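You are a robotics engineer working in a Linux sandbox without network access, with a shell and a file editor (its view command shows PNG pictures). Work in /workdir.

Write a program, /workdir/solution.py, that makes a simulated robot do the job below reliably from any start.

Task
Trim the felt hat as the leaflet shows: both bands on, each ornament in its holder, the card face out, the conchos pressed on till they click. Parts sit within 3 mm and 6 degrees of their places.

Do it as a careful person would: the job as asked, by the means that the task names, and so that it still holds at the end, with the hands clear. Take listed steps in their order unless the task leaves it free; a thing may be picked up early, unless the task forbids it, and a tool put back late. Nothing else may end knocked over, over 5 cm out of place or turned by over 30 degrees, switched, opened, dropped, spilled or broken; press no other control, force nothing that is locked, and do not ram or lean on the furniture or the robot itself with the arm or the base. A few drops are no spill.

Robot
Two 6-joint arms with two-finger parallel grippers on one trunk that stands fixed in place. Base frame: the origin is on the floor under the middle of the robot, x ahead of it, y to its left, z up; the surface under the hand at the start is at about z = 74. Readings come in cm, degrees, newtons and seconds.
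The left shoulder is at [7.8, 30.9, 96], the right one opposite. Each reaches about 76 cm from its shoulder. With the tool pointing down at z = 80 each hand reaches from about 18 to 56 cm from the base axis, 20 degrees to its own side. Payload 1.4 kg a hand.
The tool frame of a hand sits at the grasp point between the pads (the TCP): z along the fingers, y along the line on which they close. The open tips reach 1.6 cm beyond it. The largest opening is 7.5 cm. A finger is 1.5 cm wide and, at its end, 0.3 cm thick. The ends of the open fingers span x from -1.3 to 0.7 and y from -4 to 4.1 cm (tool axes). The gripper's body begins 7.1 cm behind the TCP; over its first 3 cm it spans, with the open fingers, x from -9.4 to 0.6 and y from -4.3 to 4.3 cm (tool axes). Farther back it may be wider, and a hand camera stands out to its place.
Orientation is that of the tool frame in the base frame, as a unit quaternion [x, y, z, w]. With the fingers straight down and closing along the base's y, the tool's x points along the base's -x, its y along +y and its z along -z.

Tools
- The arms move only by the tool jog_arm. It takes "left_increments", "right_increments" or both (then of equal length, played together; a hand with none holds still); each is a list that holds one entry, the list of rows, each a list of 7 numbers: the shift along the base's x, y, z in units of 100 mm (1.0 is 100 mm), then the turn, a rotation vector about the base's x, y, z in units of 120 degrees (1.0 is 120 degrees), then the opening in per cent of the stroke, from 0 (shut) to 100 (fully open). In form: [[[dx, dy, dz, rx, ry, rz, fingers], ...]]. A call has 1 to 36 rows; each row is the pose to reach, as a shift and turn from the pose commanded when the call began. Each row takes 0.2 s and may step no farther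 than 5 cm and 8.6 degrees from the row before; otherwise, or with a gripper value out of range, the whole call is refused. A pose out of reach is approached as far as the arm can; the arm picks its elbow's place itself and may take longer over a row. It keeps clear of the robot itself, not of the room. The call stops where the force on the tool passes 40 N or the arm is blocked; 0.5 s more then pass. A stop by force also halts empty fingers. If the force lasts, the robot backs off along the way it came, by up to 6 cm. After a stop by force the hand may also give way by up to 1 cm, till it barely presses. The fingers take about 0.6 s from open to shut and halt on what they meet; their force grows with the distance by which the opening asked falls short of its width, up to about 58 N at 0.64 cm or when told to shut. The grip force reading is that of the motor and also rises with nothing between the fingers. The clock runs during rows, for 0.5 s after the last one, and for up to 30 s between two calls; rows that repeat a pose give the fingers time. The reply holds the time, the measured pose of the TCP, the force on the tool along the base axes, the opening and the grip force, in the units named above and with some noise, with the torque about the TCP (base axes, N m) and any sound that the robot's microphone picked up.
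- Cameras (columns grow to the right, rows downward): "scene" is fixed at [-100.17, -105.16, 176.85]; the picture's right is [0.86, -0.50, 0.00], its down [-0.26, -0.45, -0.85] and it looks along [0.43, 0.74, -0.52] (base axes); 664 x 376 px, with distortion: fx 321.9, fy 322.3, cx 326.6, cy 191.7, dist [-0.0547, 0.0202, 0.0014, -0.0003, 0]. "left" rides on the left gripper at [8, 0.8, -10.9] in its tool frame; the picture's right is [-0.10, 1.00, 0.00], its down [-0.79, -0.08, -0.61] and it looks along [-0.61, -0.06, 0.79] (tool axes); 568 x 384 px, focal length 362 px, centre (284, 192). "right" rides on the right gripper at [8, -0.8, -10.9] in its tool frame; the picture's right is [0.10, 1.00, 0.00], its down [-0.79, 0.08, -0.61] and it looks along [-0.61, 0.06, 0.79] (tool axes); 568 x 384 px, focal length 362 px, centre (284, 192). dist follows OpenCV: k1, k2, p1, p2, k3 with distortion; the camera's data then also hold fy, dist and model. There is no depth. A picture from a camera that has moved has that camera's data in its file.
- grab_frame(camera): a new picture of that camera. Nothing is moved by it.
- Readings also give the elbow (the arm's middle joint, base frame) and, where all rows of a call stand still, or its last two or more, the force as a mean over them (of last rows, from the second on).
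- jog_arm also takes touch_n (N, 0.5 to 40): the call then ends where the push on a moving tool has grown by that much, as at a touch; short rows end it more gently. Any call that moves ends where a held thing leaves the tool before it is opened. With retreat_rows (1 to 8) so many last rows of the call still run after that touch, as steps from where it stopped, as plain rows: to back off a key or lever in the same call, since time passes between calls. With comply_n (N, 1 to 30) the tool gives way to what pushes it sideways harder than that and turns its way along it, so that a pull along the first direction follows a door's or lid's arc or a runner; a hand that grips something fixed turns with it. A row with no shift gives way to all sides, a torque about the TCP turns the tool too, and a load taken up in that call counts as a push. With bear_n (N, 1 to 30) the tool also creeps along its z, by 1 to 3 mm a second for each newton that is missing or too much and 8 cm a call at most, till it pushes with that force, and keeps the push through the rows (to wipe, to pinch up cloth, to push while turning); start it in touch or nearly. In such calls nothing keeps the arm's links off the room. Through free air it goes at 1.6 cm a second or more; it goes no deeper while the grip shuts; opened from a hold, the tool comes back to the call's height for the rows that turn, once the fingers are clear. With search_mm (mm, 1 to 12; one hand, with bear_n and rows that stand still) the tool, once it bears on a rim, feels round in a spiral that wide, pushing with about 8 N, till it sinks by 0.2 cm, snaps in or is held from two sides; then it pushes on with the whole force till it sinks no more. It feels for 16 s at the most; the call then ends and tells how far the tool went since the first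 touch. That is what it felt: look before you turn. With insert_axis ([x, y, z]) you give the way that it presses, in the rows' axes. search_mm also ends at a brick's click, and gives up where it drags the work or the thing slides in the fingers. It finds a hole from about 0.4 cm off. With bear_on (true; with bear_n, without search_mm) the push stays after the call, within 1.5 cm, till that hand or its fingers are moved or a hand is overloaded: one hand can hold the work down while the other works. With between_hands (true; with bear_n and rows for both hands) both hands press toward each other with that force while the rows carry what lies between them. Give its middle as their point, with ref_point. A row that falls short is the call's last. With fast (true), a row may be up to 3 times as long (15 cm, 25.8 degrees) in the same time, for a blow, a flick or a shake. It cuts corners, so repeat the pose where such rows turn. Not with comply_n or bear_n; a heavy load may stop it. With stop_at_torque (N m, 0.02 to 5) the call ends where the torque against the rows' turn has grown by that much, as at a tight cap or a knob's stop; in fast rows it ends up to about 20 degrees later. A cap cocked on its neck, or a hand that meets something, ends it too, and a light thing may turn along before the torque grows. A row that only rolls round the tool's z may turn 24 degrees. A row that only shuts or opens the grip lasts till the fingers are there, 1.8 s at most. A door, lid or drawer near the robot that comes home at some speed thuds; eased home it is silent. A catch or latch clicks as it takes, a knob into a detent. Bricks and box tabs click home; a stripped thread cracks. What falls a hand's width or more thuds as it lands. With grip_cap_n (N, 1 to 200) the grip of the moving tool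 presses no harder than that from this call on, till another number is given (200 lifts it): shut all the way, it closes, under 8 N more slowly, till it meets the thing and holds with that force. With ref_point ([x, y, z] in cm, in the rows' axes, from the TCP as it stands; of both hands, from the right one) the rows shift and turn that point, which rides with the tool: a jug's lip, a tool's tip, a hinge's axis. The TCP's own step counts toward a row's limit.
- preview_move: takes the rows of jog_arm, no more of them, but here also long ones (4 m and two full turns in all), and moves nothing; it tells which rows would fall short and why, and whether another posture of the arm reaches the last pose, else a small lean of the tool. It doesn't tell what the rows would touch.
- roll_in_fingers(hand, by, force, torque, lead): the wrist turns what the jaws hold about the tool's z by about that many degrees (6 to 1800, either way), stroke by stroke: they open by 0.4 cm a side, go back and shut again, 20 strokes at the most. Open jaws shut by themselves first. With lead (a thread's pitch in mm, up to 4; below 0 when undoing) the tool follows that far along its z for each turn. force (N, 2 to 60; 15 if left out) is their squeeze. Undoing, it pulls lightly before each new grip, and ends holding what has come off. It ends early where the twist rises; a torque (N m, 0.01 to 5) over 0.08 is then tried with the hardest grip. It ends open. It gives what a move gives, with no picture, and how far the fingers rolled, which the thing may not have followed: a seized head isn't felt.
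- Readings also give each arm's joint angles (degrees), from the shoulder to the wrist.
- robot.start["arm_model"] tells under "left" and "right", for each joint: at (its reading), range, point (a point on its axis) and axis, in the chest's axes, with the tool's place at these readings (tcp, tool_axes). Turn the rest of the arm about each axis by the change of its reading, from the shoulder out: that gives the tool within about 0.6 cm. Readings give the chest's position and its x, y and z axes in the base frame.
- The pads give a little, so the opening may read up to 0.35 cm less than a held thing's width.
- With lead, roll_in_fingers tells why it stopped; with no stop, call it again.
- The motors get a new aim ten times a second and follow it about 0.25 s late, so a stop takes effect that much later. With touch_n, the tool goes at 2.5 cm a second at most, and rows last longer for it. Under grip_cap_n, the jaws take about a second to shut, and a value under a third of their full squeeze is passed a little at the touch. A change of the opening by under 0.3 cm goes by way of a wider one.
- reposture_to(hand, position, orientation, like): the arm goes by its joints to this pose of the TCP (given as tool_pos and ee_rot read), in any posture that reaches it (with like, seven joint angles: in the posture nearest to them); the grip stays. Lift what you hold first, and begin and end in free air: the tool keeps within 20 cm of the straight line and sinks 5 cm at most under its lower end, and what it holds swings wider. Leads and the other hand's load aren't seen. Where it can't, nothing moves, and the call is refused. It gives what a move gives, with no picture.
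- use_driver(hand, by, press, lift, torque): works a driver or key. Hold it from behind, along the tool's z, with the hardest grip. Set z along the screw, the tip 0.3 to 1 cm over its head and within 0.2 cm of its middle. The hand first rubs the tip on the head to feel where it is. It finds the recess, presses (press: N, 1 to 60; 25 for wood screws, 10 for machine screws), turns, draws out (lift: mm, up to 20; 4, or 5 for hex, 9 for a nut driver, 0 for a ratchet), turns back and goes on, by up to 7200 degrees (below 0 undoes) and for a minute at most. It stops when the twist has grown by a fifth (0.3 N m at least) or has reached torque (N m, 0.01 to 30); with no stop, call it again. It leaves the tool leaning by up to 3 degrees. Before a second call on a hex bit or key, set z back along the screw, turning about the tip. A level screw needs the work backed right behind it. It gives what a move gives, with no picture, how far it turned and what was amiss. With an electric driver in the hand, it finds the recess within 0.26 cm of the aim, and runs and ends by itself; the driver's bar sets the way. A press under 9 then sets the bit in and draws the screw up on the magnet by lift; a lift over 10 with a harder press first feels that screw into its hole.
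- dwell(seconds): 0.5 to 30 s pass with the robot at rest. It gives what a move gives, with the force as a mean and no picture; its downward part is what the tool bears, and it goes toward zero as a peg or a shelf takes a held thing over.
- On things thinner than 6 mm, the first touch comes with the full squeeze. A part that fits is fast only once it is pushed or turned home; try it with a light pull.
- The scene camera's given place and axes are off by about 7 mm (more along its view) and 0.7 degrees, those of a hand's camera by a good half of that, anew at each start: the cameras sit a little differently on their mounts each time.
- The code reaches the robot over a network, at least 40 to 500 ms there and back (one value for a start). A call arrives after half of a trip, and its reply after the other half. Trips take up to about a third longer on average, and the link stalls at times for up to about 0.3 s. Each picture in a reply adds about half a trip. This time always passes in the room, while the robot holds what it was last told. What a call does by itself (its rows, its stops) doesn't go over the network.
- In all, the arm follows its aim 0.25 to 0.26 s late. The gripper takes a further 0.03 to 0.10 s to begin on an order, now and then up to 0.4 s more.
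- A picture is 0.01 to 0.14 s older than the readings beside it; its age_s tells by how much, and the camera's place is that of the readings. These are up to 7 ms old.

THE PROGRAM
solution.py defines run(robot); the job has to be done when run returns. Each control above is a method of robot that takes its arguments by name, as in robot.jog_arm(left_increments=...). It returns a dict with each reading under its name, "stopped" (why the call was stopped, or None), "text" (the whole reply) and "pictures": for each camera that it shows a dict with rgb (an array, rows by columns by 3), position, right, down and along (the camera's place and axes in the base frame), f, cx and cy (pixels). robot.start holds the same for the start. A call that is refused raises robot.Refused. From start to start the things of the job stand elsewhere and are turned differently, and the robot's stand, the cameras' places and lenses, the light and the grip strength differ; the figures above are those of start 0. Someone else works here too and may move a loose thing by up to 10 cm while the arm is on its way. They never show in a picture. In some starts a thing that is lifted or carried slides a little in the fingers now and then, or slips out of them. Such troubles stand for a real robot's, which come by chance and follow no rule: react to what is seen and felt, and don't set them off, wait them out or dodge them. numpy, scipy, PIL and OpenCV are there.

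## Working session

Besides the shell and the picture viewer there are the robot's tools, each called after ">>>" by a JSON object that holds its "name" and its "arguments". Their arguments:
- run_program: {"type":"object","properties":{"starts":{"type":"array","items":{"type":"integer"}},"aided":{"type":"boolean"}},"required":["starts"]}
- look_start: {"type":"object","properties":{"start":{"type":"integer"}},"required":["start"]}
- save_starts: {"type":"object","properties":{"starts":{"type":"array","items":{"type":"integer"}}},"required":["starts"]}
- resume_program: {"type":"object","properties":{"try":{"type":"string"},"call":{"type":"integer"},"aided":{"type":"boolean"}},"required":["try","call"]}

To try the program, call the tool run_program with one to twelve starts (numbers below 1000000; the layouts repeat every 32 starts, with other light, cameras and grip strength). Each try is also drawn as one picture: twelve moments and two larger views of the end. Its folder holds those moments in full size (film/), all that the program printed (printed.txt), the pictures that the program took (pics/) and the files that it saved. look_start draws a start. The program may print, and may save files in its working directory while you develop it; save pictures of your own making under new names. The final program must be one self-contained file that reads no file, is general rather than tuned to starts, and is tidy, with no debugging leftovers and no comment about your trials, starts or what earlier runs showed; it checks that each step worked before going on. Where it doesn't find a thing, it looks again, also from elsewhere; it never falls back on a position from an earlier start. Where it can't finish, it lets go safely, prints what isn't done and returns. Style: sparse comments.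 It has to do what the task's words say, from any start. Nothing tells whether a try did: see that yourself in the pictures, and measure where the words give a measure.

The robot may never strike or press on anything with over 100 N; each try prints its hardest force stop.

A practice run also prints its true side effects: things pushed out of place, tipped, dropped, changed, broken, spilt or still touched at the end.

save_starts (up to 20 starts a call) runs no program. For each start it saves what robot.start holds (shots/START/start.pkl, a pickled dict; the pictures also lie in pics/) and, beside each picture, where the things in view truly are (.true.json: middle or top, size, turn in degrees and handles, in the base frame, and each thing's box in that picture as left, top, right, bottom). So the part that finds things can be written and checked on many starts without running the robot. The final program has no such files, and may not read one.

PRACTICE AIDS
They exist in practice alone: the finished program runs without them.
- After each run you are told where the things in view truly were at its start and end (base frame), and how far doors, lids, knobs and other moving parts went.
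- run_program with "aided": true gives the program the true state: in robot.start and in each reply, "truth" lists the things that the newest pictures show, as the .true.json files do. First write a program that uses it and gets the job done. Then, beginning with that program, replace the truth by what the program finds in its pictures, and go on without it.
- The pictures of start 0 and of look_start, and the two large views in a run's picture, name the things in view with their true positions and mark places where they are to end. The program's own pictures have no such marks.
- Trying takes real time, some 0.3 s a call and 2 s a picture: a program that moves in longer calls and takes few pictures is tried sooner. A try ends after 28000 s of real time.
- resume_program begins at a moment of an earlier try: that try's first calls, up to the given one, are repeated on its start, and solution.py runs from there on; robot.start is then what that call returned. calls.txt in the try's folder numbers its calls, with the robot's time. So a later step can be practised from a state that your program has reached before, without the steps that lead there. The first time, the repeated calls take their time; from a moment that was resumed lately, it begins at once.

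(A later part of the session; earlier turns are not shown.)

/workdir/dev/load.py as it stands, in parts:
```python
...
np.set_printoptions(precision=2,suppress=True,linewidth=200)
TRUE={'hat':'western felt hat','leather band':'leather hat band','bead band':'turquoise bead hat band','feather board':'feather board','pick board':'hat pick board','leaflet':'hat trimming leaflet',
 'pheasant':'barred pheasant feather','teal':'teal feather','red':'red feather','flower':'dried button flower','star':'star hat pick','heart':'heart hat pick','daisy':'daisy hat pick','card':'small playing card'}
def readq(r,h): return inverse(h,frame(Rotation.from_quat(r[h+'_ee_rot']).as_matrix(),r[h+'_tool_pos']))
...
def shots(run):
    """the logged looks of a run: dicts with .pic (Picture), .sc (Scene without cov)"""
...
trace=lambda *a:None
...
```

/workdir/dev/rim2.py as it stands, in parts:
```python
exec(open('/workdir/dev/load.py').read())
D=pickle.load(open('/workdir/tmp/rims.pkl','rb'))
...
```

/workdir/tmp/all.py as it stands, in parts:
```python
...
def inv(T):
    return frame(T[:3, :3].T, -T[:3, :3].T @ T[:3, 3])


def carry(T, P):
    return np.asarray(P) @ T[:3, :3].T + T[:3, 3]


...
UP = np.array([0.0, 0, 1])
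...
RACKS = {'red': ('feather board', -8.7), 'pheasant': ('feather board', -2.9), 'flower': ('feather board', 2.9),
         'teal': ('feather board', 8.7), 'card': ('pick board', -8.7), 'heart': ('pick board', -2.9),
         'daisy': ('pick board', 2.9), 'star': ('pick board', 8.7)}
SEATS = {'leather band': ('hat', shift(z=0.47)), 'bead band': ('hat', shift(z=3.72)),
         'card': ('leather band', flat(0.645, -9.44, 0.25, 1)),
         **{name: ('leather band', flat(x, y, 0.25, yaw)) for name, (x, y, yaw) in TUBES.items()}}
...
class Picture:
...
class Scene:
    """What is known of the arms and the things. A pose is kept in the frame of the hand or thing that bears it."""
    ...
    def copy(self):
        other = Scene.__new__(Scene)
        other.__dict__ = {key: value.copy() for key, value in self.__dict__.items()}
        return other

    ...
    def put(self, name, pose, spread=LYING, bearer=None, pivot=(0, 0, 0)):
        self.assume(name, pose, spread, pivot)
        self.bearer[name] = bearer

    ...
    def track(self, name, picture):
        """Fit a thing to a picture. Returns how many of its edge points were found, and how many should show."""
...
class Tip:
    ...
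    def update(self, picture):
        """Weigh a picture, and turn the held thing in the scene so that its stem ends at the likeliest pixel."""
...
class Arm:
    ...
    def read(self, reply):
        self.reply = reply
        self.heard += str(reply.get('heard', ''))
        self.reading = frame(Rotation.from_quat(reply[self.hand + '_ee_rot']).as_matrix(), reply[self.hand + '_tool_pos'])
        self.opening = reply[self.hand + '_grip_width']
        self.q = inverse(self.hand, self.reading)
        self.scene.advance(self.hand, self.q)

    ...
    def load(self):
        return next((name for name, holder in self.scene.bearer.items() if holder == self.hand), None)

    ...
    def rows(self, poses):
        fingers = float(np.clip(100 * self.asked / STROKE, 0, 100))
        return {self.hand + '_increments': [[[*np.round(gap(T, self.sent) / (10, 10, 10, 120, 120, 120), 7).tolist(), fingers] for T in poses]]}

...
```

```bash
cd /workdir && export OMP_NUM_THREADS=1 && cat > dev/rim3.py <<'E'
exec(open('/workdir/dev/load.py').read())
import re
D=[]
for run in sorted(glob.glob('/workdir/runs/03[23]_*')):
    lines=open(run+'/trace.txt').read().splitlines()
    want=[(int(m.group(1)),m.group(2),l) for l in lines if (m:=re.match(r'\[(\d+) \d+s\] DONE (\w+) \|',l)) and m.group(2) in RACKS]
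    if not want: continue
    S,L=shots(os.path.basename(run))
    for n,name,l in want:
        s=[s for s in S if s['n']<=n][-1]
        D.append(dict(run=os.path.basename(run),n=n,name=name,line=l,data=s['data'],hand=s['hand'],q=s['q'],opening=s['opening'],scene=s['sc'].__dict__))
pickle.dump(D,open('/workdir/tmp/sights.pkl','wb'))
E
timeout 500 python3 dev/rim3.py; cat > dev/rim4.py <<'E'
exec(open('/workdir/dev/load.py').read())
D=pickle.load(open('/workdir/tmp/sights.pkl','rb'))
for d in sorted(D,key=lambda d:d['name']):
    sc=Scene(); sc.__dict__.update(d['scene']); sc=sc.copy(); sc.cov=sc.cov.astype(float); p=Picture(d['hand'],d['data'],d['q'],d['opening']); name=d['name']; out=[]
    for spread in ((.12,.12,.15,3,3,4),(.5,.5,.3,4,4,4)):
        t=sc.copy(); t.put(name,SEATS[name][1],spread,'leather band',2*UP); c=t.track(name,p)
        T=inv(SEATS[name][1])@t.value[name]
        out+=[c,carry(T,2.5*UP)-2.5*UP]
    print(d['run'][4:],name,*out,d['line'].split('|')[1])
E
timeout 300 python3 dev/rim4.py
```

```text
start128 card (41, 44) [-0.1   0.06  0.13] (44, 44) [-0.16 -0.    0.29]  [ 0.42 -9.32  3.3 ] 0.00 2 74.80
start145 card (47, 56) [0.   0.03 0.16] (44, 44) [-0.01 -0.03  0.25]  [ 0.44 -9.36  3.3 ] 0.00 0 74.80
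start148 card (44, 44) [0.07 0.01 0.08] (44, 44) [ 0.1  -0.    0.15]  [ 0.48 -9.54  3.3 ] 0.00 3 74.80
start166 card (40, 42) [0.08 0.07 0.22] (42, 44) [0.12 0.09 0.3 ]  [ 0.56 -9.44  3.3 ] 1.00 2 74.80
start169 card (43, 54) [ 0.06 -0.07  0.04] (40, 41) [ 0.1  -0.22  0.15]  [ 0.52 -9.59  3.3 ] 0.00 5 74.80
start172 card (48, 56) [-0.02  0.04  0.16] (49, 56) [-0.05  0.04  0.25]  [ 0.49 -9.37  3.3 ] 0.00 1 74.80
start174 card (42, 44) [-0.03  0.04  0.15] (43, 47) [-0.06 -0.    0.27]  [ 0.46 -9.34  3.3 ] 0.00 0 74.80
start175 card (45, 54) [-0.07  0.04  0.14] (46, 49) [-0.11 -0.04  0.24]  [ 0.45 -9.26  3.3 ] 0.00 1 74.80
start180 card (42, 44) [ 0.07 -0.01  0.09] (47, 59) [ 0.12 -0.08  0.2 ]  [ 0.6  -9.55  3.3 ] 0.00 3 74.80
start181 card (42, 44) [0.05 0.   0.13] (44, 44) [ 0.07 -0.12  0.24]  [ 0.53 -9.39  3.3 ] 1.00 0 74.80
start183 card (42, 42) [ 0.1  -0.02  0.08] (34, 50) [ 0.16 -0.21  0.07]  [ 0.68 -9.58  3.3 ] 0.00 6 74.80
start184 card (44, 47) [-0.06 -0.01  0.1 ] (43, 44) [-0.1  -0.16  0.23]  [ 0.5  -9.35  3.3 ] -1.00 0 74.80
start185 card (44, 44) [ 0.01 -0.01  0.1 ] (32, 56) [ 0.01 -0.27  0.14]  [ 0.49 -9.37  3.3 ] 1.00 0 74.80
start190 card (43, 55) [-0.01  0.04  0.17] (37, 56) [-0.03 -0.15  0.23]  [ 0.54 -9.23  3.3 ] 0.00 3 74.80
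start128 daisy (29, 36) [-0.08  0.01 -0.03] (29, 49) [-0.35 -0.19 -0.11]  [10.42 -2.4   4.1 ] 18.00 1 74.80
start145 daisy (28, 35) [-0.06  0.03 -0.02] (29, 33) [-0.07  0.14 -0.08]  [10.4  -2.25  4.1 ] 19.00 2 74.80
start148 daisy (30, 34) [-0.02  0.03  0.01] (30, 41) [-0.26 -0.13 -0.02]  [10.44 -2.29  4.1 ] 18.00 1 74.80
start166 daisy (29, 42) [-0.02  0.03 -0.01] (26, 35) [-0.14  0.26  0.02]  [10.43 -2.17  4.1 ] 19.00 2 74.80
start169 daisy (25, 35) [-0.03  0.07  0.1 ] (26, 35) [0.01 0.23 0.08]  [10.45 -2.12  4.1 ] 18.00 4 74.80
start172 daisy (24, 35) [0.1  0.04 0.1 ] (24, 35) [0.24 0.24 0.05]  [10.75 -2.13  4.1 ] 18.00 4 74.70
start174 daisy (29, 35) [-0.03  0.09  0.07] (29, 45) [-0.58  0.22  0.06]  [10.43 -2.17  4.1 ] 18.00 5 74.70
start175 daisy (30, 35) [-0.03  0.04  0.01] (31, 35) [ 0.02  0.23 -0.07]  [10.37 -2.33  4.1 ] 18.00 1 74.80
start180 daisy (34, 35) [ 0.01  0.01 -0.01] (33, 33) [ 0.03  0.1  -0.07]  [10.73 -2.26  4.1 ] 19.00 4 74.70
start181 daisy (24, 35) [-0.02  0.04  0.05] (24, 35) [0.02 0.18 0.04]  [10.53 -2.1   4.1 ] 19.00 2 74.80
start183 daisy (27, 35) [0.   0.08 0.1 ] (25, 35) [0.04 0.28 0.07]  [10.45 -2.02  4.1 ] 17.00 5 74.80
start184 daisy (15, 33) [-0.1  -0.02 -0.1 ] (36, 47) [-0.57 -0.   -0.19]  [ 9.97 -2.52  3.8 ] 18.00 5 74.40
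start185 daisy (28, 35) [-0.08  0.07  0.03] (19, 35) [-0.3   0.21  0.01]  [10.34 -2.21  4.1 ] 19.00 4 74.70
start190 daisy (27, 35) [-0.05  0.07  0.07] (33, 43) [-0.17  0.26  0.05]  [10.5  -2.07  4.1 ] 18.00 2 74.80
start128 flower (16, 22) [ 0.05 -0.06  0.06] (18, 23) [ 0.12 -0.13  0.05]  [-3.61 -9.19  5.8 ] -5.00 3 74.70
start145 flower (17, 22) [0.04 0.03 0.07] (14, 21) [0.07 0.11 0.1 ]  [-3.5  -8.85  5.8 ] -4.00 1 74.80
start148 flower (17, 26) [-0.05 -0.02 -0.03] (18, 26) [-0.14 -0.18  0.04]  [-3.84 -9.2   5.8 ] -5.00 5 74.70
start166 flower (20, 25) [0.07 0.02 0.02] (23, 25) [0.11 0.06 0.05]  [-3.35 -8.91  5.8 ] -4.00 3 74.70
start169 flower (21, 25) [ 0.04 -0.01 -0.01] (22, 25) [ 0.03 -0.04 -0.01]  [-3.41 -9.14  5.8 ] -5.00 4 74.70
start172 flower (14, 22) [0.02 0.05 0.09] (12, 23) [0.48 0.18 0.09]  [-3.29 -8.74  5.8 ] -5.00 5 74.70
start174 flower (22, 26) [0.07 0.02 0.02] (21, 24) [0.09 0.08 0.03]  [-3.45 -8.91  5.8 ] -5.00 3 74.70
start175 flower (16, 21) [0.1  0.03 0.04] (19, 22) [0.1  0.16 0.1 ]  [-3.35 -8.89  5.8 ] -6.00 5 74.70
start180 flower (21, 25) [0.03 0.05 0.05] (24, 26) [0.08 0.14 0.13]  [-3.25 -9.01  5.8 ] -5.00 4 74.70
start181 flower (15, 22) [0.04 0.04 0.08] (16, 22) [0.05 0.14 0.07]  [-3.25 -8.89  5.8 ] -3.00 4 74.70
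start183 flower (19, 23) [0.03 0.01 0.04] (21, 26) [0.05 0.   0.11]  [-3.5  -8.93  5.8 ] -5.00 1 74.80
start184 flower (18, 23) [-0.02  0.03  0.09] (20, 26) [-0.   -0.21  0.09]  [-3.65 -8.99  5.8 ] -5.00 0 74.80
start185 flower (19, 22) [0.02 0.01 0.03] (19, 22) [0.   0.01 0.07]  [-3.41 -9.14  5.8 ] -4.00 4 74.70
start190 flower (19, 22) [0.07 0.06 0.07] (21, 22) [0.08 0.21 0.07]  [-3.24 -8.8   5.8 ] -5.00 5 74.70
start128 heart (32, 39) [-0.08  0.01  0.06] (26, 37) [-0.09  0.07  0.06]  [ 8.74 -5.38  4.  ] 8.00 4 74.70
start145 heart (28, 38) [0.06 0.02 0.05] (31, 39) [0.1  0.06 0.06]  [ 9.   -5.25  4.  ] 13.00 1 74.80
start148 heart (30, 39) [0.11 0.04 0.09] (31, 39) [0.19 0.14 0.1 ]  [ 9.1 -5.3  4. ] 13.00 4 74.70
start166 heart (30, 40) [-0.02  0.02  0.05] (33, 40) [-0.01 -0.04  0.13]  [ 8.69 -5.3   4.  ] 16.00 3 74.70
start169 heart (32, 39) [-0.03  0.08  0.08] (33, 43) [-0.05  0.19  0.07]  [ 8.83 -5.36  4.  ] 13.00 3 74.80
start172 heart (30, 39) [-0.07  0.05  0.08] (24, 42) [-0.32  0.1   0.1 ]  [ 8.63 -5.35  4.  ] 11.00 5 74.70
start174 heart (33, 39) [-0.04  0.02  0.05] (34, 39) [-0.04 -0.05  0.13]  [ 8.69 -5.5   4.  ] 13.00 4 74.70
start175 heart (19, 35) [-0.06  0.01 -0.06] (25, 45) [-0.32 -0.12 -0.08]  [ 8.82 -5.3   4.  ] 13.00 4 74.70
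start180 heart (30, 39) [0.08 0.07 0.12] (30, 39) [0.14 0.21 0.14]  [ 9.1  -5.35  4.  ] 13.00 5 74.70
start181 heart (30, 39) [0.03 0.07 0.17] (27, 47) [-0.29  0.29  0.18]  [ 8.76 -5.31  4.  ] 12.00 4 74.80
start183 heart (24, 38) [-0.03  0.06  0.07] (25, 37) [0.   0.22 0.05]  [ 8.73 -5.36  4.  ] 13.00 5 74.70
start184 heart (28, 37) [-0.05  0.02  0.03] (30, 39) [-0.05  0.04  0.04]  [ 8.7  -5.45  4.  ] 13.00 5 74.70
start185 heart (29, 39) [-0.08  0.05  0.05] (30, 39) [-0.06  0.14  0.04]  [ 8.73 -5.36  4.  ] 13.00 2 74.80
start190 heart (28, 41) [-0.08  0.03  0.06] (19, 41) [-0.29  0.11  0.09]  [ 8.71 -5.33  4.  ] 13.00 5 74.70
start128 pheasant (50, 72) [-0.11  0.04  0.07] (53, 72) [-0.27  0.31 -0.  ]  [-10.62  -2.31   8.1 ] -18.00 3 74.80
start145 pheasant (52, 72) [-0.02  0.08  0.21] (61, 86) [ 0.1  -0.39  0.41]  [-10.3   -2.45   8.1 ] -17.00 4 74.80
start148 pheasant (50, 72) [-0.05  0.01  0.09] (58, 72) [-0.04 -0.2   0.47]  [-10.86  -2.33   8.1 ] -19.00 4 74.70
start166 pheasant (54, 82) [-0.01 -0.02 -0.01] (59, 85) [-0.04 -0.25  0.41]  [-10.47  -2.53   8.1 ] -17.00 2 74.80
start169 pheasant (50, 72) [-0.1   0.02  0.09] (57, 75) [-0.15 -0.05  0.24]  [-10.77  -2.28   8.1 ] -18.00 4 74.70
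start172 pheasant (37, 77) [-0.04  0.08  0.11] (0, 85) [0. 0. 0.]  [-10.28  -2.49   8.1 ] -17.00 3 74.80
start174 pheasant (42, 67) [0.04 0.03 0.08] (51, 72) [0.06 0.09 0.4 ]  [-10.07  -2.43   8.1 ] -17.00 5 74.70
start175 pheasant (39, 71) [0.1  0.06 0.19] (50, 73) [0.12 0.03 0.38]  [-10.04  -2.78   8.1 ] -19.00 5 74.70
start181 pheasant (48, 72) [0.02 0.02 0.02] (48, 67) [0.04 0.2  0.37]  [-10.02  -2.53   8.1 ] -17.00 5 74.70
start183 pheasant (42, 70) [0.04 0.03 0.04] (42, 79) [-0.01 -0.55 -0.19]  [-10.04  -2.58   8.1 ] -18.00 5 74.70
start184 pheasant (49, 74) [-0.08 -0.01  0.08] (51, 70) [-0.1  -0.08  0.19]  [-11.1   -2.65   8.1 ] -16.00 5 74.70
start185 pheasant (45, 68) [0.05 0.02 0.09] (51, 71) [ 0.13 -0.19  0.36]  [-9.98 -2.7   8.1 ] -19.00 5 74.70
start190 pheasant (44, 68) [0.02 0.08 0.21] (55, 75) [0.04 0.19 0.35]  [-10.33  -2.66   8.1 ] -17.00 2 74.80
start128 red (56, 72) [-0.05  0.03  0.03] (55, 70) [-0.11 -0.08  0.12]  [-6.9  -7.56  6.9 ] -8.00 4 74.70
start145 red (58, 70) [-0.03  0.03  0.19] (70, 74) [ 0.   -0.19  0.42]  [-6.4  -7.45  6.9 ] -8.00 1 74.80
start148 red (52, 76) [-0.08  0.02  0.09] (60, 84) [-0.17 -0.41  0.2 ]  [-6.88 -7.57  6.9 ] -9.00 4 74.70
start166 red (55, 70) [0.03 0.04 0.1 ] (57, 72) [ 0.06 -0.11  0.26]  [-6.37 -7.86  6.9 ] -8.00 2 74.80
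start169 red (54, 70) [0.03 0.02 0.12] (67, 74) [ 0.06 -0.2   0.35]  [-6.15 -7.54  6.9 ] -9.00 4 74.70
start172 red (58, 72) [-0.09  0.02  0.13] (72, 89) [-0.08 -0.39  0.44]  [-6.84 -7.32  6.9 ] -8.00 5 74.70
start174 red (58, 68) [0.03 0.   0.06] (62, 73) [ 0.06 -0.19  0.16]  [-6.48 -7.56  6.9 ] -9.00 2 74.80
start175 red (58, 72) [0.09 0.06 0.13] (62, 74) [ 0.14 -0.02  0.32]  [-6.52 -7.54  6.9 ] -9.00 1 74.80
start180 red (57, 72) [-0.04  0.01  0.08] (60, 70) [-0.08 -0.12  0.24]  [-6.14 -7.87  6.9 ] -8.00 4 74.70
start181 red (52, 70) [0.01 0.05 0.14] (61, 88) [ 0.07 -0.45  0.41]  [-6.17 -7.44  6.9 ] -9.00 4 74.70
start183 red (54, 72) [0.02 0.03 0.11] (63, 88) [ 0.04 -0.33  0.22]  [-6.15 -7.54  6.9 ] -8.00 4 74.70
start184 red (61, 72) [-0.06 -0.01  0.12] (61, 78) [-0.01 -0.41  0.17]  [-6.8  -7.95  6.9 ] -8.00 4 74.70
start185 red (57, 72) [-0.09  0.01  0.17] (57, 70) [-0.07 -0.19  0.33]  [-6.95 -7.61  6.9 ] -9.00 4 74.70
start190 red (56, 77) [-0.   -0.01  0.07] (70, 88) [ 0.04 -0.38  0.35]  [-6.34 -7.52  6.9 ] -8.00 2 74.80
start128 star (24, 26) [-0.06  0.08  0.07] (23, 26) [-0.09  0.21  0.06]  [ 5.93 -7.77  4.2 ] 7.00 4 74.70
start145 star (25, 26) [-0.1   0.03  0.04] (23, 24) [-0.13  0.09  0.05]  [ 5.9  -7.75  4.2 ] 8.00 4 74.70
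start148 star (24, 35) [ 0.21  0.03 -0.01] (17, 25) [0.27 0.13 0.05]  [ 6.23 -7.74  4.2 ] 5.00 3 74.70
start166 star (23, 26) [0.04 0.07 0.1 ] (23, 26) [0.07 0.21 0.11]  [ 6.   -7.75  4.2 ] 7.00 2 74.80
start169 star (22, 26) [-0.07  0.06  0.1 ] (22, 26) [-0.08  0.17  0.1 ]  [ 5.93 -7.77  4.2 ] 7.00 3 74.80
start172 star (23, 26) [0.06 0.03 0.07] (25, 26) [0.08 0.06 0.11]  [ 6.15 -7.77  4.2 ] 7.00 4 74.70
start174 star (24, 26) [0.01 0.09 0.17] (23, 25) [0.04 0.31 0.18]  [ 6.03 -7.65  4.2 ] 8.00 4 74.80
start175 star (24, 26) [-0.05  0.04  0.07] (24, 26) [-0.07  0.1   0.1 ]  [ 5.85 -7.76  4.2 ] 7.00 2 74.80
start180 star (20, 24) [-0.08  0.04  0.03] (19, 22) [-0.13  0.06  0.05]  [ 5.9  -7.95  4.2 ] 5.00 4 74.70
start181 star (21, 24) [-0.08  0.04  0.05] (28, 36) [-0.11 -0.21  0.03]  [ 5.93 -7.77  4.2 ] 8.00 4 74.70
start183 star (23, 26) [-0.03  0.09  0.12] (23, 26) [-0.02  0.23  0.12]  [ 6.05 -7.67  4.2 ] 7.00 5 74.80
start184 star (24, 26) [-0.02  0.06  0.1 ] (21, 24) [-0.01  0.17  0.09]  [ 6.   -7.65  4.2 ] 8.00 3 74.80
start185 star (24, 26) [-0.09  0.04  0.07] (28, 34) [-0.11 -0.29  0.12]  [ 5.95 -7.76  4.2 ] 7.00 4 74.70
start190 star (20, 26) [0.03 0.07 0.13] (20, 24) [0.07 0.22 0.13]  [ 6.1  -7.61  4.2 ] 8.00 5 74.80
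start128 teal (49, 72) [0.04 0.09 0.13] (49, 72) [0.05 0.19 0.24]  [-8.48 -5.38  7.4 ] -14.00 4 74.70
start145 teal (52, 72) [-0.04  0.05  0.19] (51, 70) [-0.05 -0.06  0.35]  [-8.5  -5.55  7.4 ] -13.00 5 74.70
start166 teal (57, 72) [-0.18 -0.04  0.13] (64, 82) [-0.16 -0.47  0.2 ]  [-9.31 -5.71  7.4 ] -13.00 4 74.70
start169 teal (53, 70) [-0.02  0.02  0.05] (62, 74) [ 0.01 -0.29  0.46]  [-8.88 -5.34  7.5 ] -13.00 2 74.80
start172 teal (59, 72) [-0.11  0.01  0.12] (56, 75) [-0.14 -0.04  0.23]  [-9.29 -5.73  7.4 ] -13.00 5 74.70
start174 teal (55, 72) [-0.09 -0.01  0.06] (57, 70) [-0.08 -0.23  0.17]  [-9.22 -5.78  7.5 ] -12.00 3 74.70
start175 teal (54, 74) [-0.08 -0.    0.12] (57, 74) [-0.02 -0.3   0.28]  [-9.39 -5.69  7.4 ] -14.00 4 74.70
start180 teal (53, 72) [-0.19 -0.04  0.14] (55, 72) [-0.21 -0.23  0.28]  [-9.42 -5.78  7.4 ] -12.00 5 74.70
start181 teal (51, 72) [-0.12 -0.01  0.15] (60, 72) [-0.08 -0.33  0.35]  [-9.39 -5.67  7.4 ] -13.00 4 74.70
start183 teal (56, 72) [-0.1  -0.01  0.14] (60, 74) [-0.05 -0.31  0.29]  [-9.49 -5.62  7.4 ] -13.00 4 74.70
start184 teal (41, 73) [ 0.06 -0.01 -0.06] (55, 83) [ 0.16 -0.46  0.4 ]  [-8.5  -5.45  7.4 ] -13.00 4 74.70
start185 teal (51, 71) [-0.03  0.01  0.04] (53, 71) [-0.04 -0.07  0.09]  [-9.   -6.04  7.4 ] -13.00 5 74.80
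start190 teal (53, 72) [-0.1  -0.01  0.15] (60, 74) [-0.08 -0.24  0.31]  [-9.4  -5.75  7.4 ] -13.00 4 74.70
```

```bash
cd /workdir && for r in runs/03[23]_*; do grep -E "peck" $r/trace.txt | awk -v r=${r#*start} '{n[$4]++; l[$4]=l[$4] "\n   " substr($0,index($0,"(")) } END{for(k in n) if(n[k]>1) print r,k,l[k]}'; done | cut -c1-130; cat runs/03[23]_*/trace.txt | grep -c " in "
```

```text
128 red 
   (0 0) 0 [0.45 0.25 0.15] | [-6.19 -7.57  9.2 ] -8.00 2 77.10
   (0 0) -0.09 [-0.02 -0.08 -1.01] | [-6.6  -7.61  8.1 ] -9.00 0 76.00
128 teal 
   (0 0) 0 [ 0.15  0.   -0.08] | [-9.12 -5.59  9.8 ] -13.00 1 77.20
   (0 0) 0.05 [0.03 0.04 0.05] | [-9.2  -5.47  9.8 ] -12.00 2 77.10
   (0.15 0) 0.02 [ 0.2   0.35 -0.03] | [-8.97 -5.31  9.9 ] -13.00 2 77.20
   (-0.10 0) 0.03 [ 0.4   0.31 -0.09] | [-8.66 -5.25  9.9 ] -13.00 2 77.20
   (0 0) 0.09 [-0.01 -0.1  -1.12] | [-9.  -5.5  8.6] -13.00 0 76.00
145 heart 
   (0 0) 0 [-0.11  0.37 -0.15] | [ 8.6  -5.15  6.4 ] 13.00 0 77.20
   (0 0) 0.09 [-0.    0.13 -1.22] | [ 8.81 -5.4   5.2 ] 12.00 1 76.00
148 pheasant 
   (0 0) 0 [0.34 0.26 0.01] | [-10.38  -2.58  10.5 ] -17.00 2 77.20
   (0 0) -0.01 [-0.07 -0.09 -1.48] | [-10.68  -2.55   9.  ] -18.00 1 75.70
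148 heart 
   (0 0) 0 [-0.06 -0.52 -0.47] | [ 8.89 -5.88  6.1 ] 13.00 4 76.90
   (0 0) 0.28 [-0.04 -0.13 -0.89] | [ 9.08 -5.4   5.4 ] 13.00 4 76.20
166 flower 
   (0 0) 0 [0.39 0.33 0.11] | [-3.25 -8.81  8.2 ] -4.00 2 77.20
   (0 0) -0.07 [ 0.02  0.04 -0.96] | [-3.45 -8.91  7.3 ] -4.00 1 76.20
166 pheasant 
   (0 0) 0 [0.31 0.42 0.  ] | [-10.27  -2.53  10.5 ] -17.00 1 77.20
   (0 0) -0.00 [ 0.   -0.01 -0.93] | [-10.56  -2.63   9.6 ] -18.00 1 76.30
169 flower 
   (0 0) 0 [ 0.4   0.09 -0.09] | [-3.3  -9.04  8.2 ] -6.00 1 77.20
   (0 0) 0.05 [ 0.34  0.1  -0.12] | [-3.29 -8.84  8.2 ] -5.00 2 77.20
   (0.15 0) 0.12 [-0.   -0.14 -1.44] | [-3.51 -9.13  6.7 ] -5.00 2 75.60
172 daisy 
   (0 0) 0 [-0.17 -0.01 -0.27] | [10.24 -2.41  6.5 ] 38.00 1 77.20
   (0 0) 0.16 [ 0.08  0.14 -1.02] | [10.55 -2.02  5.6 ] 38.00 1 76.20
172 red 
   (0 0) 0 [ 0.21  0.2  -0.03] | [-6.35 -7.53  9.3 ] -9.00 1 77.20
   (0 0) 0.02 [-0.13 -0.23 -1.8 ] | [-6.45 -7.53  7.4 ] -8.00 1 75.30
180 star 
   (0 0) 0 [0.07 0.36 0.1 ] | [ 6.   -7.65  6.6 ] 7.00 3 77.10
   (0 0) -0.06 [-0.05  0.11 -1.11] | [ 5.8  -7.75  5.4 ] 7.00 4 75.90
180 heart 
   (0 0) 0 [-0.15  0.09 -0.25] | [ 8.7  -5.55  6.4 ] 13.00 2 77.10
   (0 0) 0.15 [ 0.06 -0.02 -1.51] | [ 8.9  -5.35  4.9 ] 13.00 2 75.70
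184 flower 
   (0 0) 0 [0.45 0.23 0.12] | [-3.45 -8.89  8.2 ] -5.00 2 77.20
   (0 0) -0.07 [ 0.03  0.04 -1.2 ] | [-3.75 -9.09  7.  ] -6.00 0 76.00
184 daisy 
   (0 0) 0 [-0.07  0.06 -0.76] | [10.2  -2.35  6.5 ] 38.00 3 77.10
   (0 0) 0 [ 0.01  0.08 -0.7 ] | [10.2  -2.35  6.5 ] 38.00 3 77.10
   (0.15 0) 0 [-0.13 -0.09 -0.99] | [10.16 -2.63  6.2 ] 37.00 4 76.80
185 flower 
   (0 0) 0 [ 0.21  0.18 -0.  ] | [-3.29 -8.74  8.2 ] -4.00 1 77.20
   (0 0) 0.00 [-0.07 -0.15 -1.2 ] | [-3.6  -9.03  6.9 ] -4.00 1 75.90
185 red 
   (0 0) 0 [ 0.32  0.26 -0.01] | [-6.45 -7.43  9.3 ] -9.00 2 77.20
   (0 0) 0.01 [-0.03 -0.08 -1.29] | [-6.65 -7.62  7.9 ] -9.00 1 75.80
190 star 
   (0 0) 0 [-0.14 -0.22 -0.24] | [ 5.92 -8.21  6.6 ] 7.00 1 77.20
   (0 0) 0.14 [ 0.01 -0.12 -1.07] | [ 6.19 -7.72  5.6 ] 8.00 2 76.20
190 pheasant 
   (0 0) 0 [0.19 0.52 0.32] | [-10.21  -2.47  10.8 ] -17.00 1 77.50
   (0 0) -0.19 [-0.01  0.   -0.92] | [-10.34  -2.76   9.7 ] -17.00 1 76.50
96
```

```bash
cd /workdir && export OMP_NUM_THREADS=1 && cat > dev/joints.py <<'E'
exec(open('/workdir/dev/load.py').read())
run,h,a,b=sys.argv[1],sys.argv[2],int(sys.argv[3]),int(sys.argv[4])
L=pickle.load(open(f'/workdir/runs/{run}/log.pkl','rb'))['log']
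for e in L:
    if a<=e['n']<=b and e['name']!='grab_frame' and h+'_tool_pos' in e['r']:
        r=e['r']; rows=e['kw'].get(h+'_increments',[[]])[0]
        print(e['n'],e['name'][:4],len(rows),np.array(rows[-1][:6])*(10,10,10,120,120,120) if rows else '',np.array(r[h+'_tool_pos']),readq(r,h),r[h+'_wrist_force'],r.get('stopped') or '')
E
python3 dev/joints.py 033_start184 left 754 772;  python3 dev/joints.py 033_start180 left 876 895; grep -n -A12 "plan pheasant" runs/033_start180/trace.txt | cut -c1-200 | head -30
```

```text
755 jog_ 2 [0. 0. 0. 0. 0. 0.] [45.85 17.61 90.94] [-18.66  22.8   93.52  42.01   6.57  11.79] [6.6, -2.8, 1.2] 
756 jog_ 21 [  7.81  -1.08   1.72 -32.31  36.91  85.82] [53.72 16.59 94.21] [ -3.93  53.63  41.31  83.81 -21.17  88.39] [-5.1, 0.5, -0.8] 
758 jog_ 5 [-0.04  0.23 -0.1  -1.8  -2.86 -0.71] [53.52 16.72 92.4 ] [ -3.65  51.88  48.85  77.99 -21.67  87.87] [10.1, 0.0, 1.9] 
759 jog_ 1 [-0.11 -0.31 -1.29 -0.28  1.89  0.93] [53.34 16.58 91.91] [ -3.78  51.54  50.65  76.78 -21.83  88.12] [5.0, -0.1, 1.8] 
761 jog_ 11 [-0.61  0.26 -8.69  3.92  9.21 -0.8 ] [54.64 15.37 91.21] [ -3.78  57.86  42.6   79.41 -26.66  88.9 ] [-7.2, 3.6, 17.5] 
762 jog_ 7 [-0.75  0.33 -0.67 -0.9   0.73 -1.47] [54.51 15.38 91.23] [ -3.33  57.89  43.29  79.13 -28.4   87.73] [-3.8, 1.8, 18.4] 
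763 jog_ 7 [-0.33 -0.25 -0.03  0.37  0.75 -0.77] [54.46 15.36 91.23] [ -3.31  58.1   42.99  79.46 -28.59  87.48] [-0.9, 1.9, 19.5] 
765 jog_ 7 [ 0.21  0.04 -0.19  0.5  -0.56  0.81] [54.5  15.31 91.2 ] [ -3.3   57.84  43.66  78.79 -28.83  87.54] [-0.4, 2.8, 20.0] 
766 jog_ 7 [-0.32 -0.02 -0.03 -0.24  0.51 -1.11] [54.47 15.31 91.2 ] [ -3.28  58.05  43.3   79.1  -28.92  87.22] [-4.0, 2.9, 18.7] 
767 jog_ 7 [ 0.01 -0.04 -0.1   0.38  0.45  0.63] [54.47 15.29 91.2 ] [ -3.27  57.99  43.49  78.96 -29.06  87.3 ] [-5.3, 3.5, 19.1] 
768 jog_ 2 [0. 0. 0. 0. 0. 0.] [53.52 15.32 91.2 ] [ -3.31  57.94  43.65  81.49 -29.02  87.07] [-5.6, 3.8, 20.2] 
769 jog_ 2 [0. 0. 0. 0. 0. 0.] [53.52 15.31 91.2 ] [ -3.32  57.93  43.66  81.48 -29.02  87.08] [-6.1, 3.3, 19.8] 
770 jog_ 2 [0. 0. 0. 0. 0. 0.] [54.44 15.23 91.19] [ -3.34  58.2   43.12  79.28 -29.08  87.24] [-2.4, 2.1, 20.3] 
771 jog_ 8 [  1.67  -0.5   10.04  -2.22 -11.93   1.32] [53.51 16.25 91.38] [ -4.25  52.73  49.55  76.82 -21.51  87.91] [9.7, 0.4, 1.9] 
772 jog_ 8 [ 0.1  -0.09  5.13 -2.35 -4.58 -0.63] [53.43 16.25 95.66] [ -4.11  49.17  46.56  80.18 -22.05  87.79] [-0.3, -0.6, -1.8] 
877 jog_ 10 [-0.53  0.37 -7.58  2.61  3.56 -0.79] [54.48 15.33 85.04] [ -5.73  59.08  51.41  70.25 -19.75  93.71] [-1.0, 0.4, 1.5] 
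878 jog_ 1 [ 0.41  0.08  1.45  0.01 -1.51  0.1 ] [54.58 15.4  85.13] [ -5.74  59.2   50.85  70.57 -19.41  93.66] [-7.0, 0.3, -0.5] 
879 jog_ 1 [-0.35 -0.13 -1.26 -0.53  1.38 -0.95] [54.55 15.39 84.79] [ -5.77  59.76  50.54  70.63 -19.34  93.31] [-7.6, 0.4, -0.3] 
881 jog_ 1 [ 0.41  0.14  1.55  0.67 -1.27  0.55] [54.42 15.4  84.78] [ -5.79  59.89  50.29  71.16 -19.3   93.26] [-3.8, 0.4, -1.3] 
882 jog_ 1 [ 0.26 -0.01  1.01 -0.04 -1.25  0.74] [54.46 15.44 84.85] [ -5.82  59.51  50.75  70.8  -19.03  93.59] [4.9, -0.3, -1.8] 
883 jog_ 2 [0. 0. 0. 0. 0. 0.] [54.42 15.47 84.89] [ -5.78  59.74  50.24  71.41 -19.06  93.66] [-3.0, 0.5, 0.3] 
884 jog_ 2 [0. 0. 0. 0. 0. 0.] [54.49 15.5  84.91] [ -5.76  59.58  50.46  71.09 -18.97  93.77] [4.9, -0.1, 0.1] 
885 jog_ 8 [-0.33 -0.18  2.02 -0.14  3.   -0.23] [54.98 15.94 87.48] [ -5.85  60.99  41.1   78.99 -16.74  93.56] [-10.3, -0.1, -5.6] 
886 jog_ 13 [-3.99 -0.46  0.19  1.76 -3.01 -0.08] [50.62 15.52 86.36] [ -7.24  47.13  68.96  64.66 -15.77  95.09] [9.1, -0.6, -4.6] 
888 jog_ 21 [-12.86 -21.58   1.18  -2.6    1.63 -19.42] [38.94 -4.29 88.65] [-36.89  41.61  72.29  62.76 -12.24 106.42] [-3.4, 6.6, -2.5] 
890 jog_ 8 [ 1.2   1.99  5.23  4.77 -4.85  0.53] [39.39 -3.94 92.43] [-36.81  41.62  63.05  72.54 -10.39 105.79] [0.0, 1.0, -7.1] 
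891 jog_ 35 [-14.2   48.28   6.37   9.25 -11.98 -71.12] [ 26.84  43.86 100.66] [ 29.69   0.73  97.28  79.03  -2.19 -32.38] [6.6, 0.6, -4.0] 
892 jog_ 33 [  4.55 -47.19  -1.8   -8.32 -15.14 -52.57] [29.01 -3.13 99.91] [-55.    24.36  69.92  69.32  -0.83  -1.16] [-3.7, 6.0, -3.1] 
894 jog_ 33 [-4.81 47.34  1.69  8.81 15.51 52.7 ] [ 24.97  43.94 101.14] [ 30.23  -0.38  97.79  82.09   0.37 -32.86] [4.2, 1.6, 1.9] 
895 jog_ 31 [ 19.89 -39.68  -5.93 -24.12 -19.93 -97.31] [44.09  4.54 95.7 ] [-29.63  37.57  59.59  73.19 -25.03 -69.56] [-4.8, 2.9, -0.4] 
354:[870 1390s] plan pheasant 3.87 -0.00 20.00 10.10 0 0 0.00 | [-34.45  11.76   8.1 ] 2.00 2 74.80
355-[873 1398s] take pheasant feather 26/26 pheasan 0/16 | [-34.45  11.76   8.1 ] 2.00 2 74.80
356-[876 1401s] take pheasant feather 23/23 pheasan 0/19 | [-34.45  11.76   8.1 ] 2.00 2 74.80
357-[884 1412s] grip pheasant 0.10 [ 0.02 -0.02 -0.06  0.45  0.38  0.01] | [-34.46  12.25   8.1 ] 2.00 3 74.80
358-[887 1417s] tip pheasant [289.24 128.73] 1.02 | [-34.53   8.45   9.5 ] 2.00 5 76.20
359-[889 1423s] FAILED pheasant the hat is not where it was | [-21.9    9.89  11.8 ] -35.00 8 78.40
360-[896 1463s] found hat [ 36.28 -27.36  74.  ] -73.80 | ((35.90 -27.20 79.60) -72.00 0 (74.00 85.20))
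361-[899 1477s] check leather band leather 75/108 pick bo 0/82 hat 52/58 [ 0.    0.01 -0.06  0.16 -0.09 -1.2 ] | ((35.40 -27.50 75.90) -74.00 0 (74.50 77.30))
362-[899 1477s] FAILED pheasant a place is out of reach | [-19.88  -4.11  16.1 ] 164.00 54 85.00
363-[900 1483s] FAILED pheasant a place is out of reach | [-19.88  -4.11  21.1 ] 163.00 54 90.00
364-[900 1483s] FAILED pheasant a place is out of reach | [-19.88  -4.11  21.1 ] 163.00 54 90.00
365-[900 1483s] FAILED pheasant a place is out of reach | [-19.88  -4.11  21.1 ] 163.00 54 90.00
```

```bash
cd /workdir && grep -v drag runs/033_start171/trace.txt | cut -c1-230 | head -70; grep -h stroke runs/03[23]_*/trace.txt | cut -c1-150
```

```text
[8 22s] found feather board [32.9  27.19 74.  ] -88.84 | ((32.50 28.00 75.90) -90.00 0 (74.00 77.80))
[8 22s] found leather band [29.71 26.93 74.82] -88.93 | ((28.80 27.60 76.20) -90.00 0 (74.80 77.60))
[21 85s] found pick board [ 29.33 -35.18  74.  ] -89.83 | ((29.50 -35.20 75.50) -91.00 0 (74.00 77.00))
[21 85s] found bead band [ 24.7  -35.16  76.14] 89.98 | ((25.00 -35.10 76.00) -91.00 0 (75.60 76.40))
[25 125s] found hat [34.94 -5.11 74.  ] 4.45 | ((34.90 -4.80 79.60) 5.00 0 (74.00 85.20))
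[25 125s] leaflet ([67.6  -3.44 74.  ] -98.43)
[25 125s] DONE survey
[27 159s] studs 0.22 0 hat 79/87
[30 164s] look None hat 49/55
[49 203s] stroke right 4.55 -88.05 [35.92 -5.78] True ((30.20 -6.40 79.60) -55.00 0 (74.00 85.20))
[55 216s] found hat [30.2  -6.58 74.  ] -55.17 | ((30.20 -6.40 79.60) -55.00 0 (74.00 85.20))
[57 223s] studs 0.17 0 pick bo 22/22 hat 75/89
[63 234s] look None hat 28/33
[78 259s] stroke right -54.95 -88.55 [35.56 -5.07] True ((34.00 -6.00 79.60) -80.00 0 (74.00 85.20))
[84 273s] found hat [34.05 -6.03 74.  ] -80.44 | ((34.00 -6.00 79.60) -80.00 0 (74.00 85.20))
[86 279s] studs 0.18 0 pick bo 26/26 hat 76/87
[89 291s] look None hat 17/23
[96 303s] stroke left -80.55 -89.73 [34.7  -4.86] True ((31.80 -3.40 79.60) -99.00 0 (74.00 85.20))
[102 321s] found hat [31.86 -3.64 74.  ] -99.04 | ((31.80 -3.40 79.60) -99.00 0 (74.00 85.20))
[105 330s] studs 0.17 0 pick bo 21/21 hat 69/85
[108 337s] look None pick bo 0/11 hat 26/35
[116 352s] stroke right -99.07 -89.93 [35.22 -4.98] True ((31.50 -5.70 79.60) -82.00 0 (74.00 85.20))
[122 366s] found hat [31.63 -5.72 74.  ] -82.27 | ((31.50 -5.70 79.60) -82.00 0 (74.00 85.20))
[124 372s] studs 0.19 0 pick bo 32/32 hat 73/90
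[127 387s] look None hat 18/24
[135 400s] stroke left -82.42 -82.23 [34.93 -4.98] True ((30.10 -2.80 79.60) -101.00 0 (74.00 85.20))
[141 418s] found hat [30.32 -3.04 74.  ] -101.12 | ((30.10 -2.80 79.60) -101.00 0 (74.00 85.20))
[144 424s] studs 0.15 0 pick bo 15/15 hat 71/89
[147 432s] look None pick bo 0/12 hat 27/35
[157 449s] stroke right -100.85 -89.85 [34.97 -5.01] True ((30.60 -5.70 79.60) -81.00 0 (74.00 85.20))
[163 462s] found hat [30.88 -5.29 73.99] -63.66 | ((30.60 -5.70 79.60) -81.00 0 (74.00 85.20))
[165 469s] studs 0.17 341 pick bo 24/24 hat 49/90
[165 469s] DONE hat | ((30.60 -5.70 79.60) -81.00 0 (74.00 85.20))
[168 479s] plan leather band left [-1.91  8.18  2.93] -170.14 7.80 (0.08 1.82) | ((28.80 27.60 76.20) -90.00 0 (74.80 77.60))
[170 483s] take leather band feather 28/41 leather 50/64 | ((28.80 27.60 76.20) -90.00 0 (74.80 77.60))
[172 486s] take leather band feather 26/37 leather 34/48 | ((28.80 27.60 76.20) -90.00 0 (74.80 77.60))
[178 497s] grip leather band 0.30 [ 0.01 -0.    0.01 -0.21 -0.21 -0.01] | ((29.10 27.20 76.20) -87.00 0 (74.80 77.60))
[180 499s] refit leather band (0.00 0) [0. 0. 0. 0. 0. 0.] | ((29.20 27.20 80.30) -87.00 0 (78.80 81.80))
[182 509s] look leather band hat 16/21 | ((29.70 -6.00 88.10) -78.00 2 (86.30 89.90))
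[182 509s] refit leather band (0.00 0) [0. 0. 0. 0. 0. 0.] | ((29.70 -6.00 88.10) -78.00 2 (86.30 89.90))
[185 513s] look leather band hat 15/20 | ((29.90 -6.40 87.30) -77.00 1 (85.70 88.90))
[185 513s] refit leather band (0.00 0) [0. 0. 0. 0. 0. 0.] | ((29.90 -6.40 87.30) -77.00 1 (85.70 88.90))
[188 517s] look leather band hat 14/19 | ((30.00 -6.30 84.80) -77.00 1 (83.20 86.50))
[188 517s] refit leather band (0.00 0) [0. 0. 0. 0. 0. 0.] | ((30.00 -6.30 84.80) -77.00 1 (83.20 86.50))
[191 523s] look leather band hat 14/20 | ((30.40 -6.20 82.00) -77.00 1 (80.40 83.60))
[191 523s] refit leather band (0.00 0) [0. 0. 0. 0. 0. 0.] | ((30.40 -6.20 82.00) -77.00 1 (80.40 83.60))
[192 525s] release leather band 5.40 [-0.04  0.35  4.86 -0.11  0.53 -0.31] | ((30.50 -6.10 80.60) -78.00 1 (78.80 82.30))
[198 538s] check leather band leather 0/167 pick bo 62/75 hat 0/83 [0. 0. 0. 0. 0. 0.] | ((32.00 -4.70 75.90) -85.00 0 (74.50 77.30))
[198 538s] check leather band None [0. 0. 0. 0. 0. 0.] | ((32.00 -4.70 75.90) -85.00 0 (74.50 77.30))
[198 538s] FAILED leather band the leather band is not seated | ((32.00 -4.70 75.90) -85.00 0 (74.50 77.30))
[198 538s] FAILED leather band no hand can bring the leather band to the hat | ((32.00 -4.70 75.90) -85.00 0 (74.50 77.30))
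[198 538s] FAILED leather band no hand can bring the leather band to the hat | ((32.00 -4.70 75.90) -85.00 0 (74.50 77.30))
[198 538s] FAILED leather band no hand can bring the leather band to the hat | ((32.00 -4.70 75.90) -85.00 0 (74.50 77.30))
[198 538s] FAILED leather band no hand can bring the leather band to the hat | ((32.00 -4.70 75.90) -85.00 0 (74.50 77.30))
[49 182s] stroke right 89.68 -10.91 [ 39.43 -17.17] ((39.90 -21.70 79.60) 25.00 0 (74.00 85.20))
[79 245s] stroke right 24.56 -56.48 [ 39.18 -19.32] ((36.20 -24.70 80.10) -19.00 3 (73.70 86.60))
[115 300s] stroke right -19.78 -79.51 [ 38.87 -18.62] ((34.80 -24.60 80.30) -38.00 3 (73.80 86.80))
[148 355s] stroke right -37.89 -89.77 [ 38.46 -17.85] ((39.40 -18.60 79.60) -83.00 0 (74.00 85.20))
[49 192s] stroke right -4.14 -90.14 [ 43.03 -20.7 ] ((39.50 -18.00 79.60) -89.00 0 (74.00 85.20))
[69 231s] stroke right -89.13 -89.37 [ 42.97 -20.94] ((41.40 -21.70 79.60) -82.00 0 (74.00 85.20))
[609 1218s] stroke right -81.81 -89.67 [ 38.67 -17.49] ((41.40 -18.60 79.60) -80.00 0 (74.00 85.20))
[633 1279s] stroke left -80.07 -89.81 [ 39.08 -18.6 ] ((41.30 -18.60 79.60) -81.00 0 (74.00 85.20))
[655 1337s] stroke left -80.28 -90.13 [ 38.96 -18.29] ((41.30 -18.40 79.60) -81.00 0 (74.00 85.20))
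[678 1401s] stroke left -80.49 -89.87 [ 38.87 -18.27] ((41.30 -18.30 79.60) -81.00 0 (74.00 85.20))
[699 1466s] stroke left -80.60 -89.51 [ 39.25 -18.2 ] ((41.30 -18.30 79.60) -81.00 0 (74.00 85.20))
[719 1523s] stroke left -80.66 -89.28 [ 39.1  -18.33] ((41.30 -18.30 79.60) -81.00 0 (74.00 85.20))
[740 1584s] stroke left -80.55 -89.12 [ 39.01 -18.25] ((41.30 -18.30 79.60) -81.00 0 (74.00 85.20))
[761 1641s] stroke left -80.63 -89.76 [ 38.95 -18.32] ((41.30 -18.30 79.60) -81.00 0 (74.00 85.20))
[783 1704s] stroke left -80.74 -89.07 [ 40.76 -16.35] ((41.10 -17.10 79.60) -86.00 0 (74.00 85.20))
[49 203s] stroke right 4.55 -88.05 [35.92 -5.78] True ((30.20 -6.40 79.60) -55.00 0 (74.00 85.20))
[78 259s] stroke right -54.95 -88.55 [35.56 -5.07] True ((34.00 -6.00 79.60) -80.00 0 (74.00 85.20))
[96 303s] stroke left -80.55 -89.73 [34.7  -4.86] True ((31.80 -3.40 79.60) -99.00 0 (74.00 85.20))
[116 352s] stroke right -99.07 -89.93 [35.22 -4.98] True ((31.50 -5.70 79.60) -82.00 0 (74.00 85.20))
[135 400s] stroke left -82.42 -82.23 [34.93 -4.98] True ((30.10 -2.80 79.60) -101.00 0 (74.00 85.20))
[157 449s] stroke right -100.85 -89.85 [34.97 -5.01] True ((30.60 -5.70 79.60) -81.00 0 (74.00 85.20))
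[49 180s] stroke right -3.61 -89.74 [ 43.31 -20.66] True ((39.70 -18.20 79.60) -88.00 0 (74.00 85.20))
[64 211s] stroke right -87.62 -87.12 [ 43.11 -20.31] False ((42.30 -20.80 79.60) -91.00 0 (74.00 85.20))
[730 1113s] stroke right -90.46 -90.19 [ 41.68 -18.57] False ((41.10 -18.20 79.60) -90.00 0 (74.00 85.20))
[50 185s] stroke right 177.94 -89.86 [45.84 -8.26] True ((39.40 -9.80 79.60) -87.00 0 (74.00 85.20))
[69 224s] stroke left -86.56 -87.09 [44.2  -8.92] False ((44.10 -8.80 79.60) -86.00 0 (74.00 85.20))
[610 1030s] stroke right -92.11 -91.81 [ 44.47 -16.47] False ((44.40 -15.60 79.60) -93.00 0 (74.00 85.20))
```

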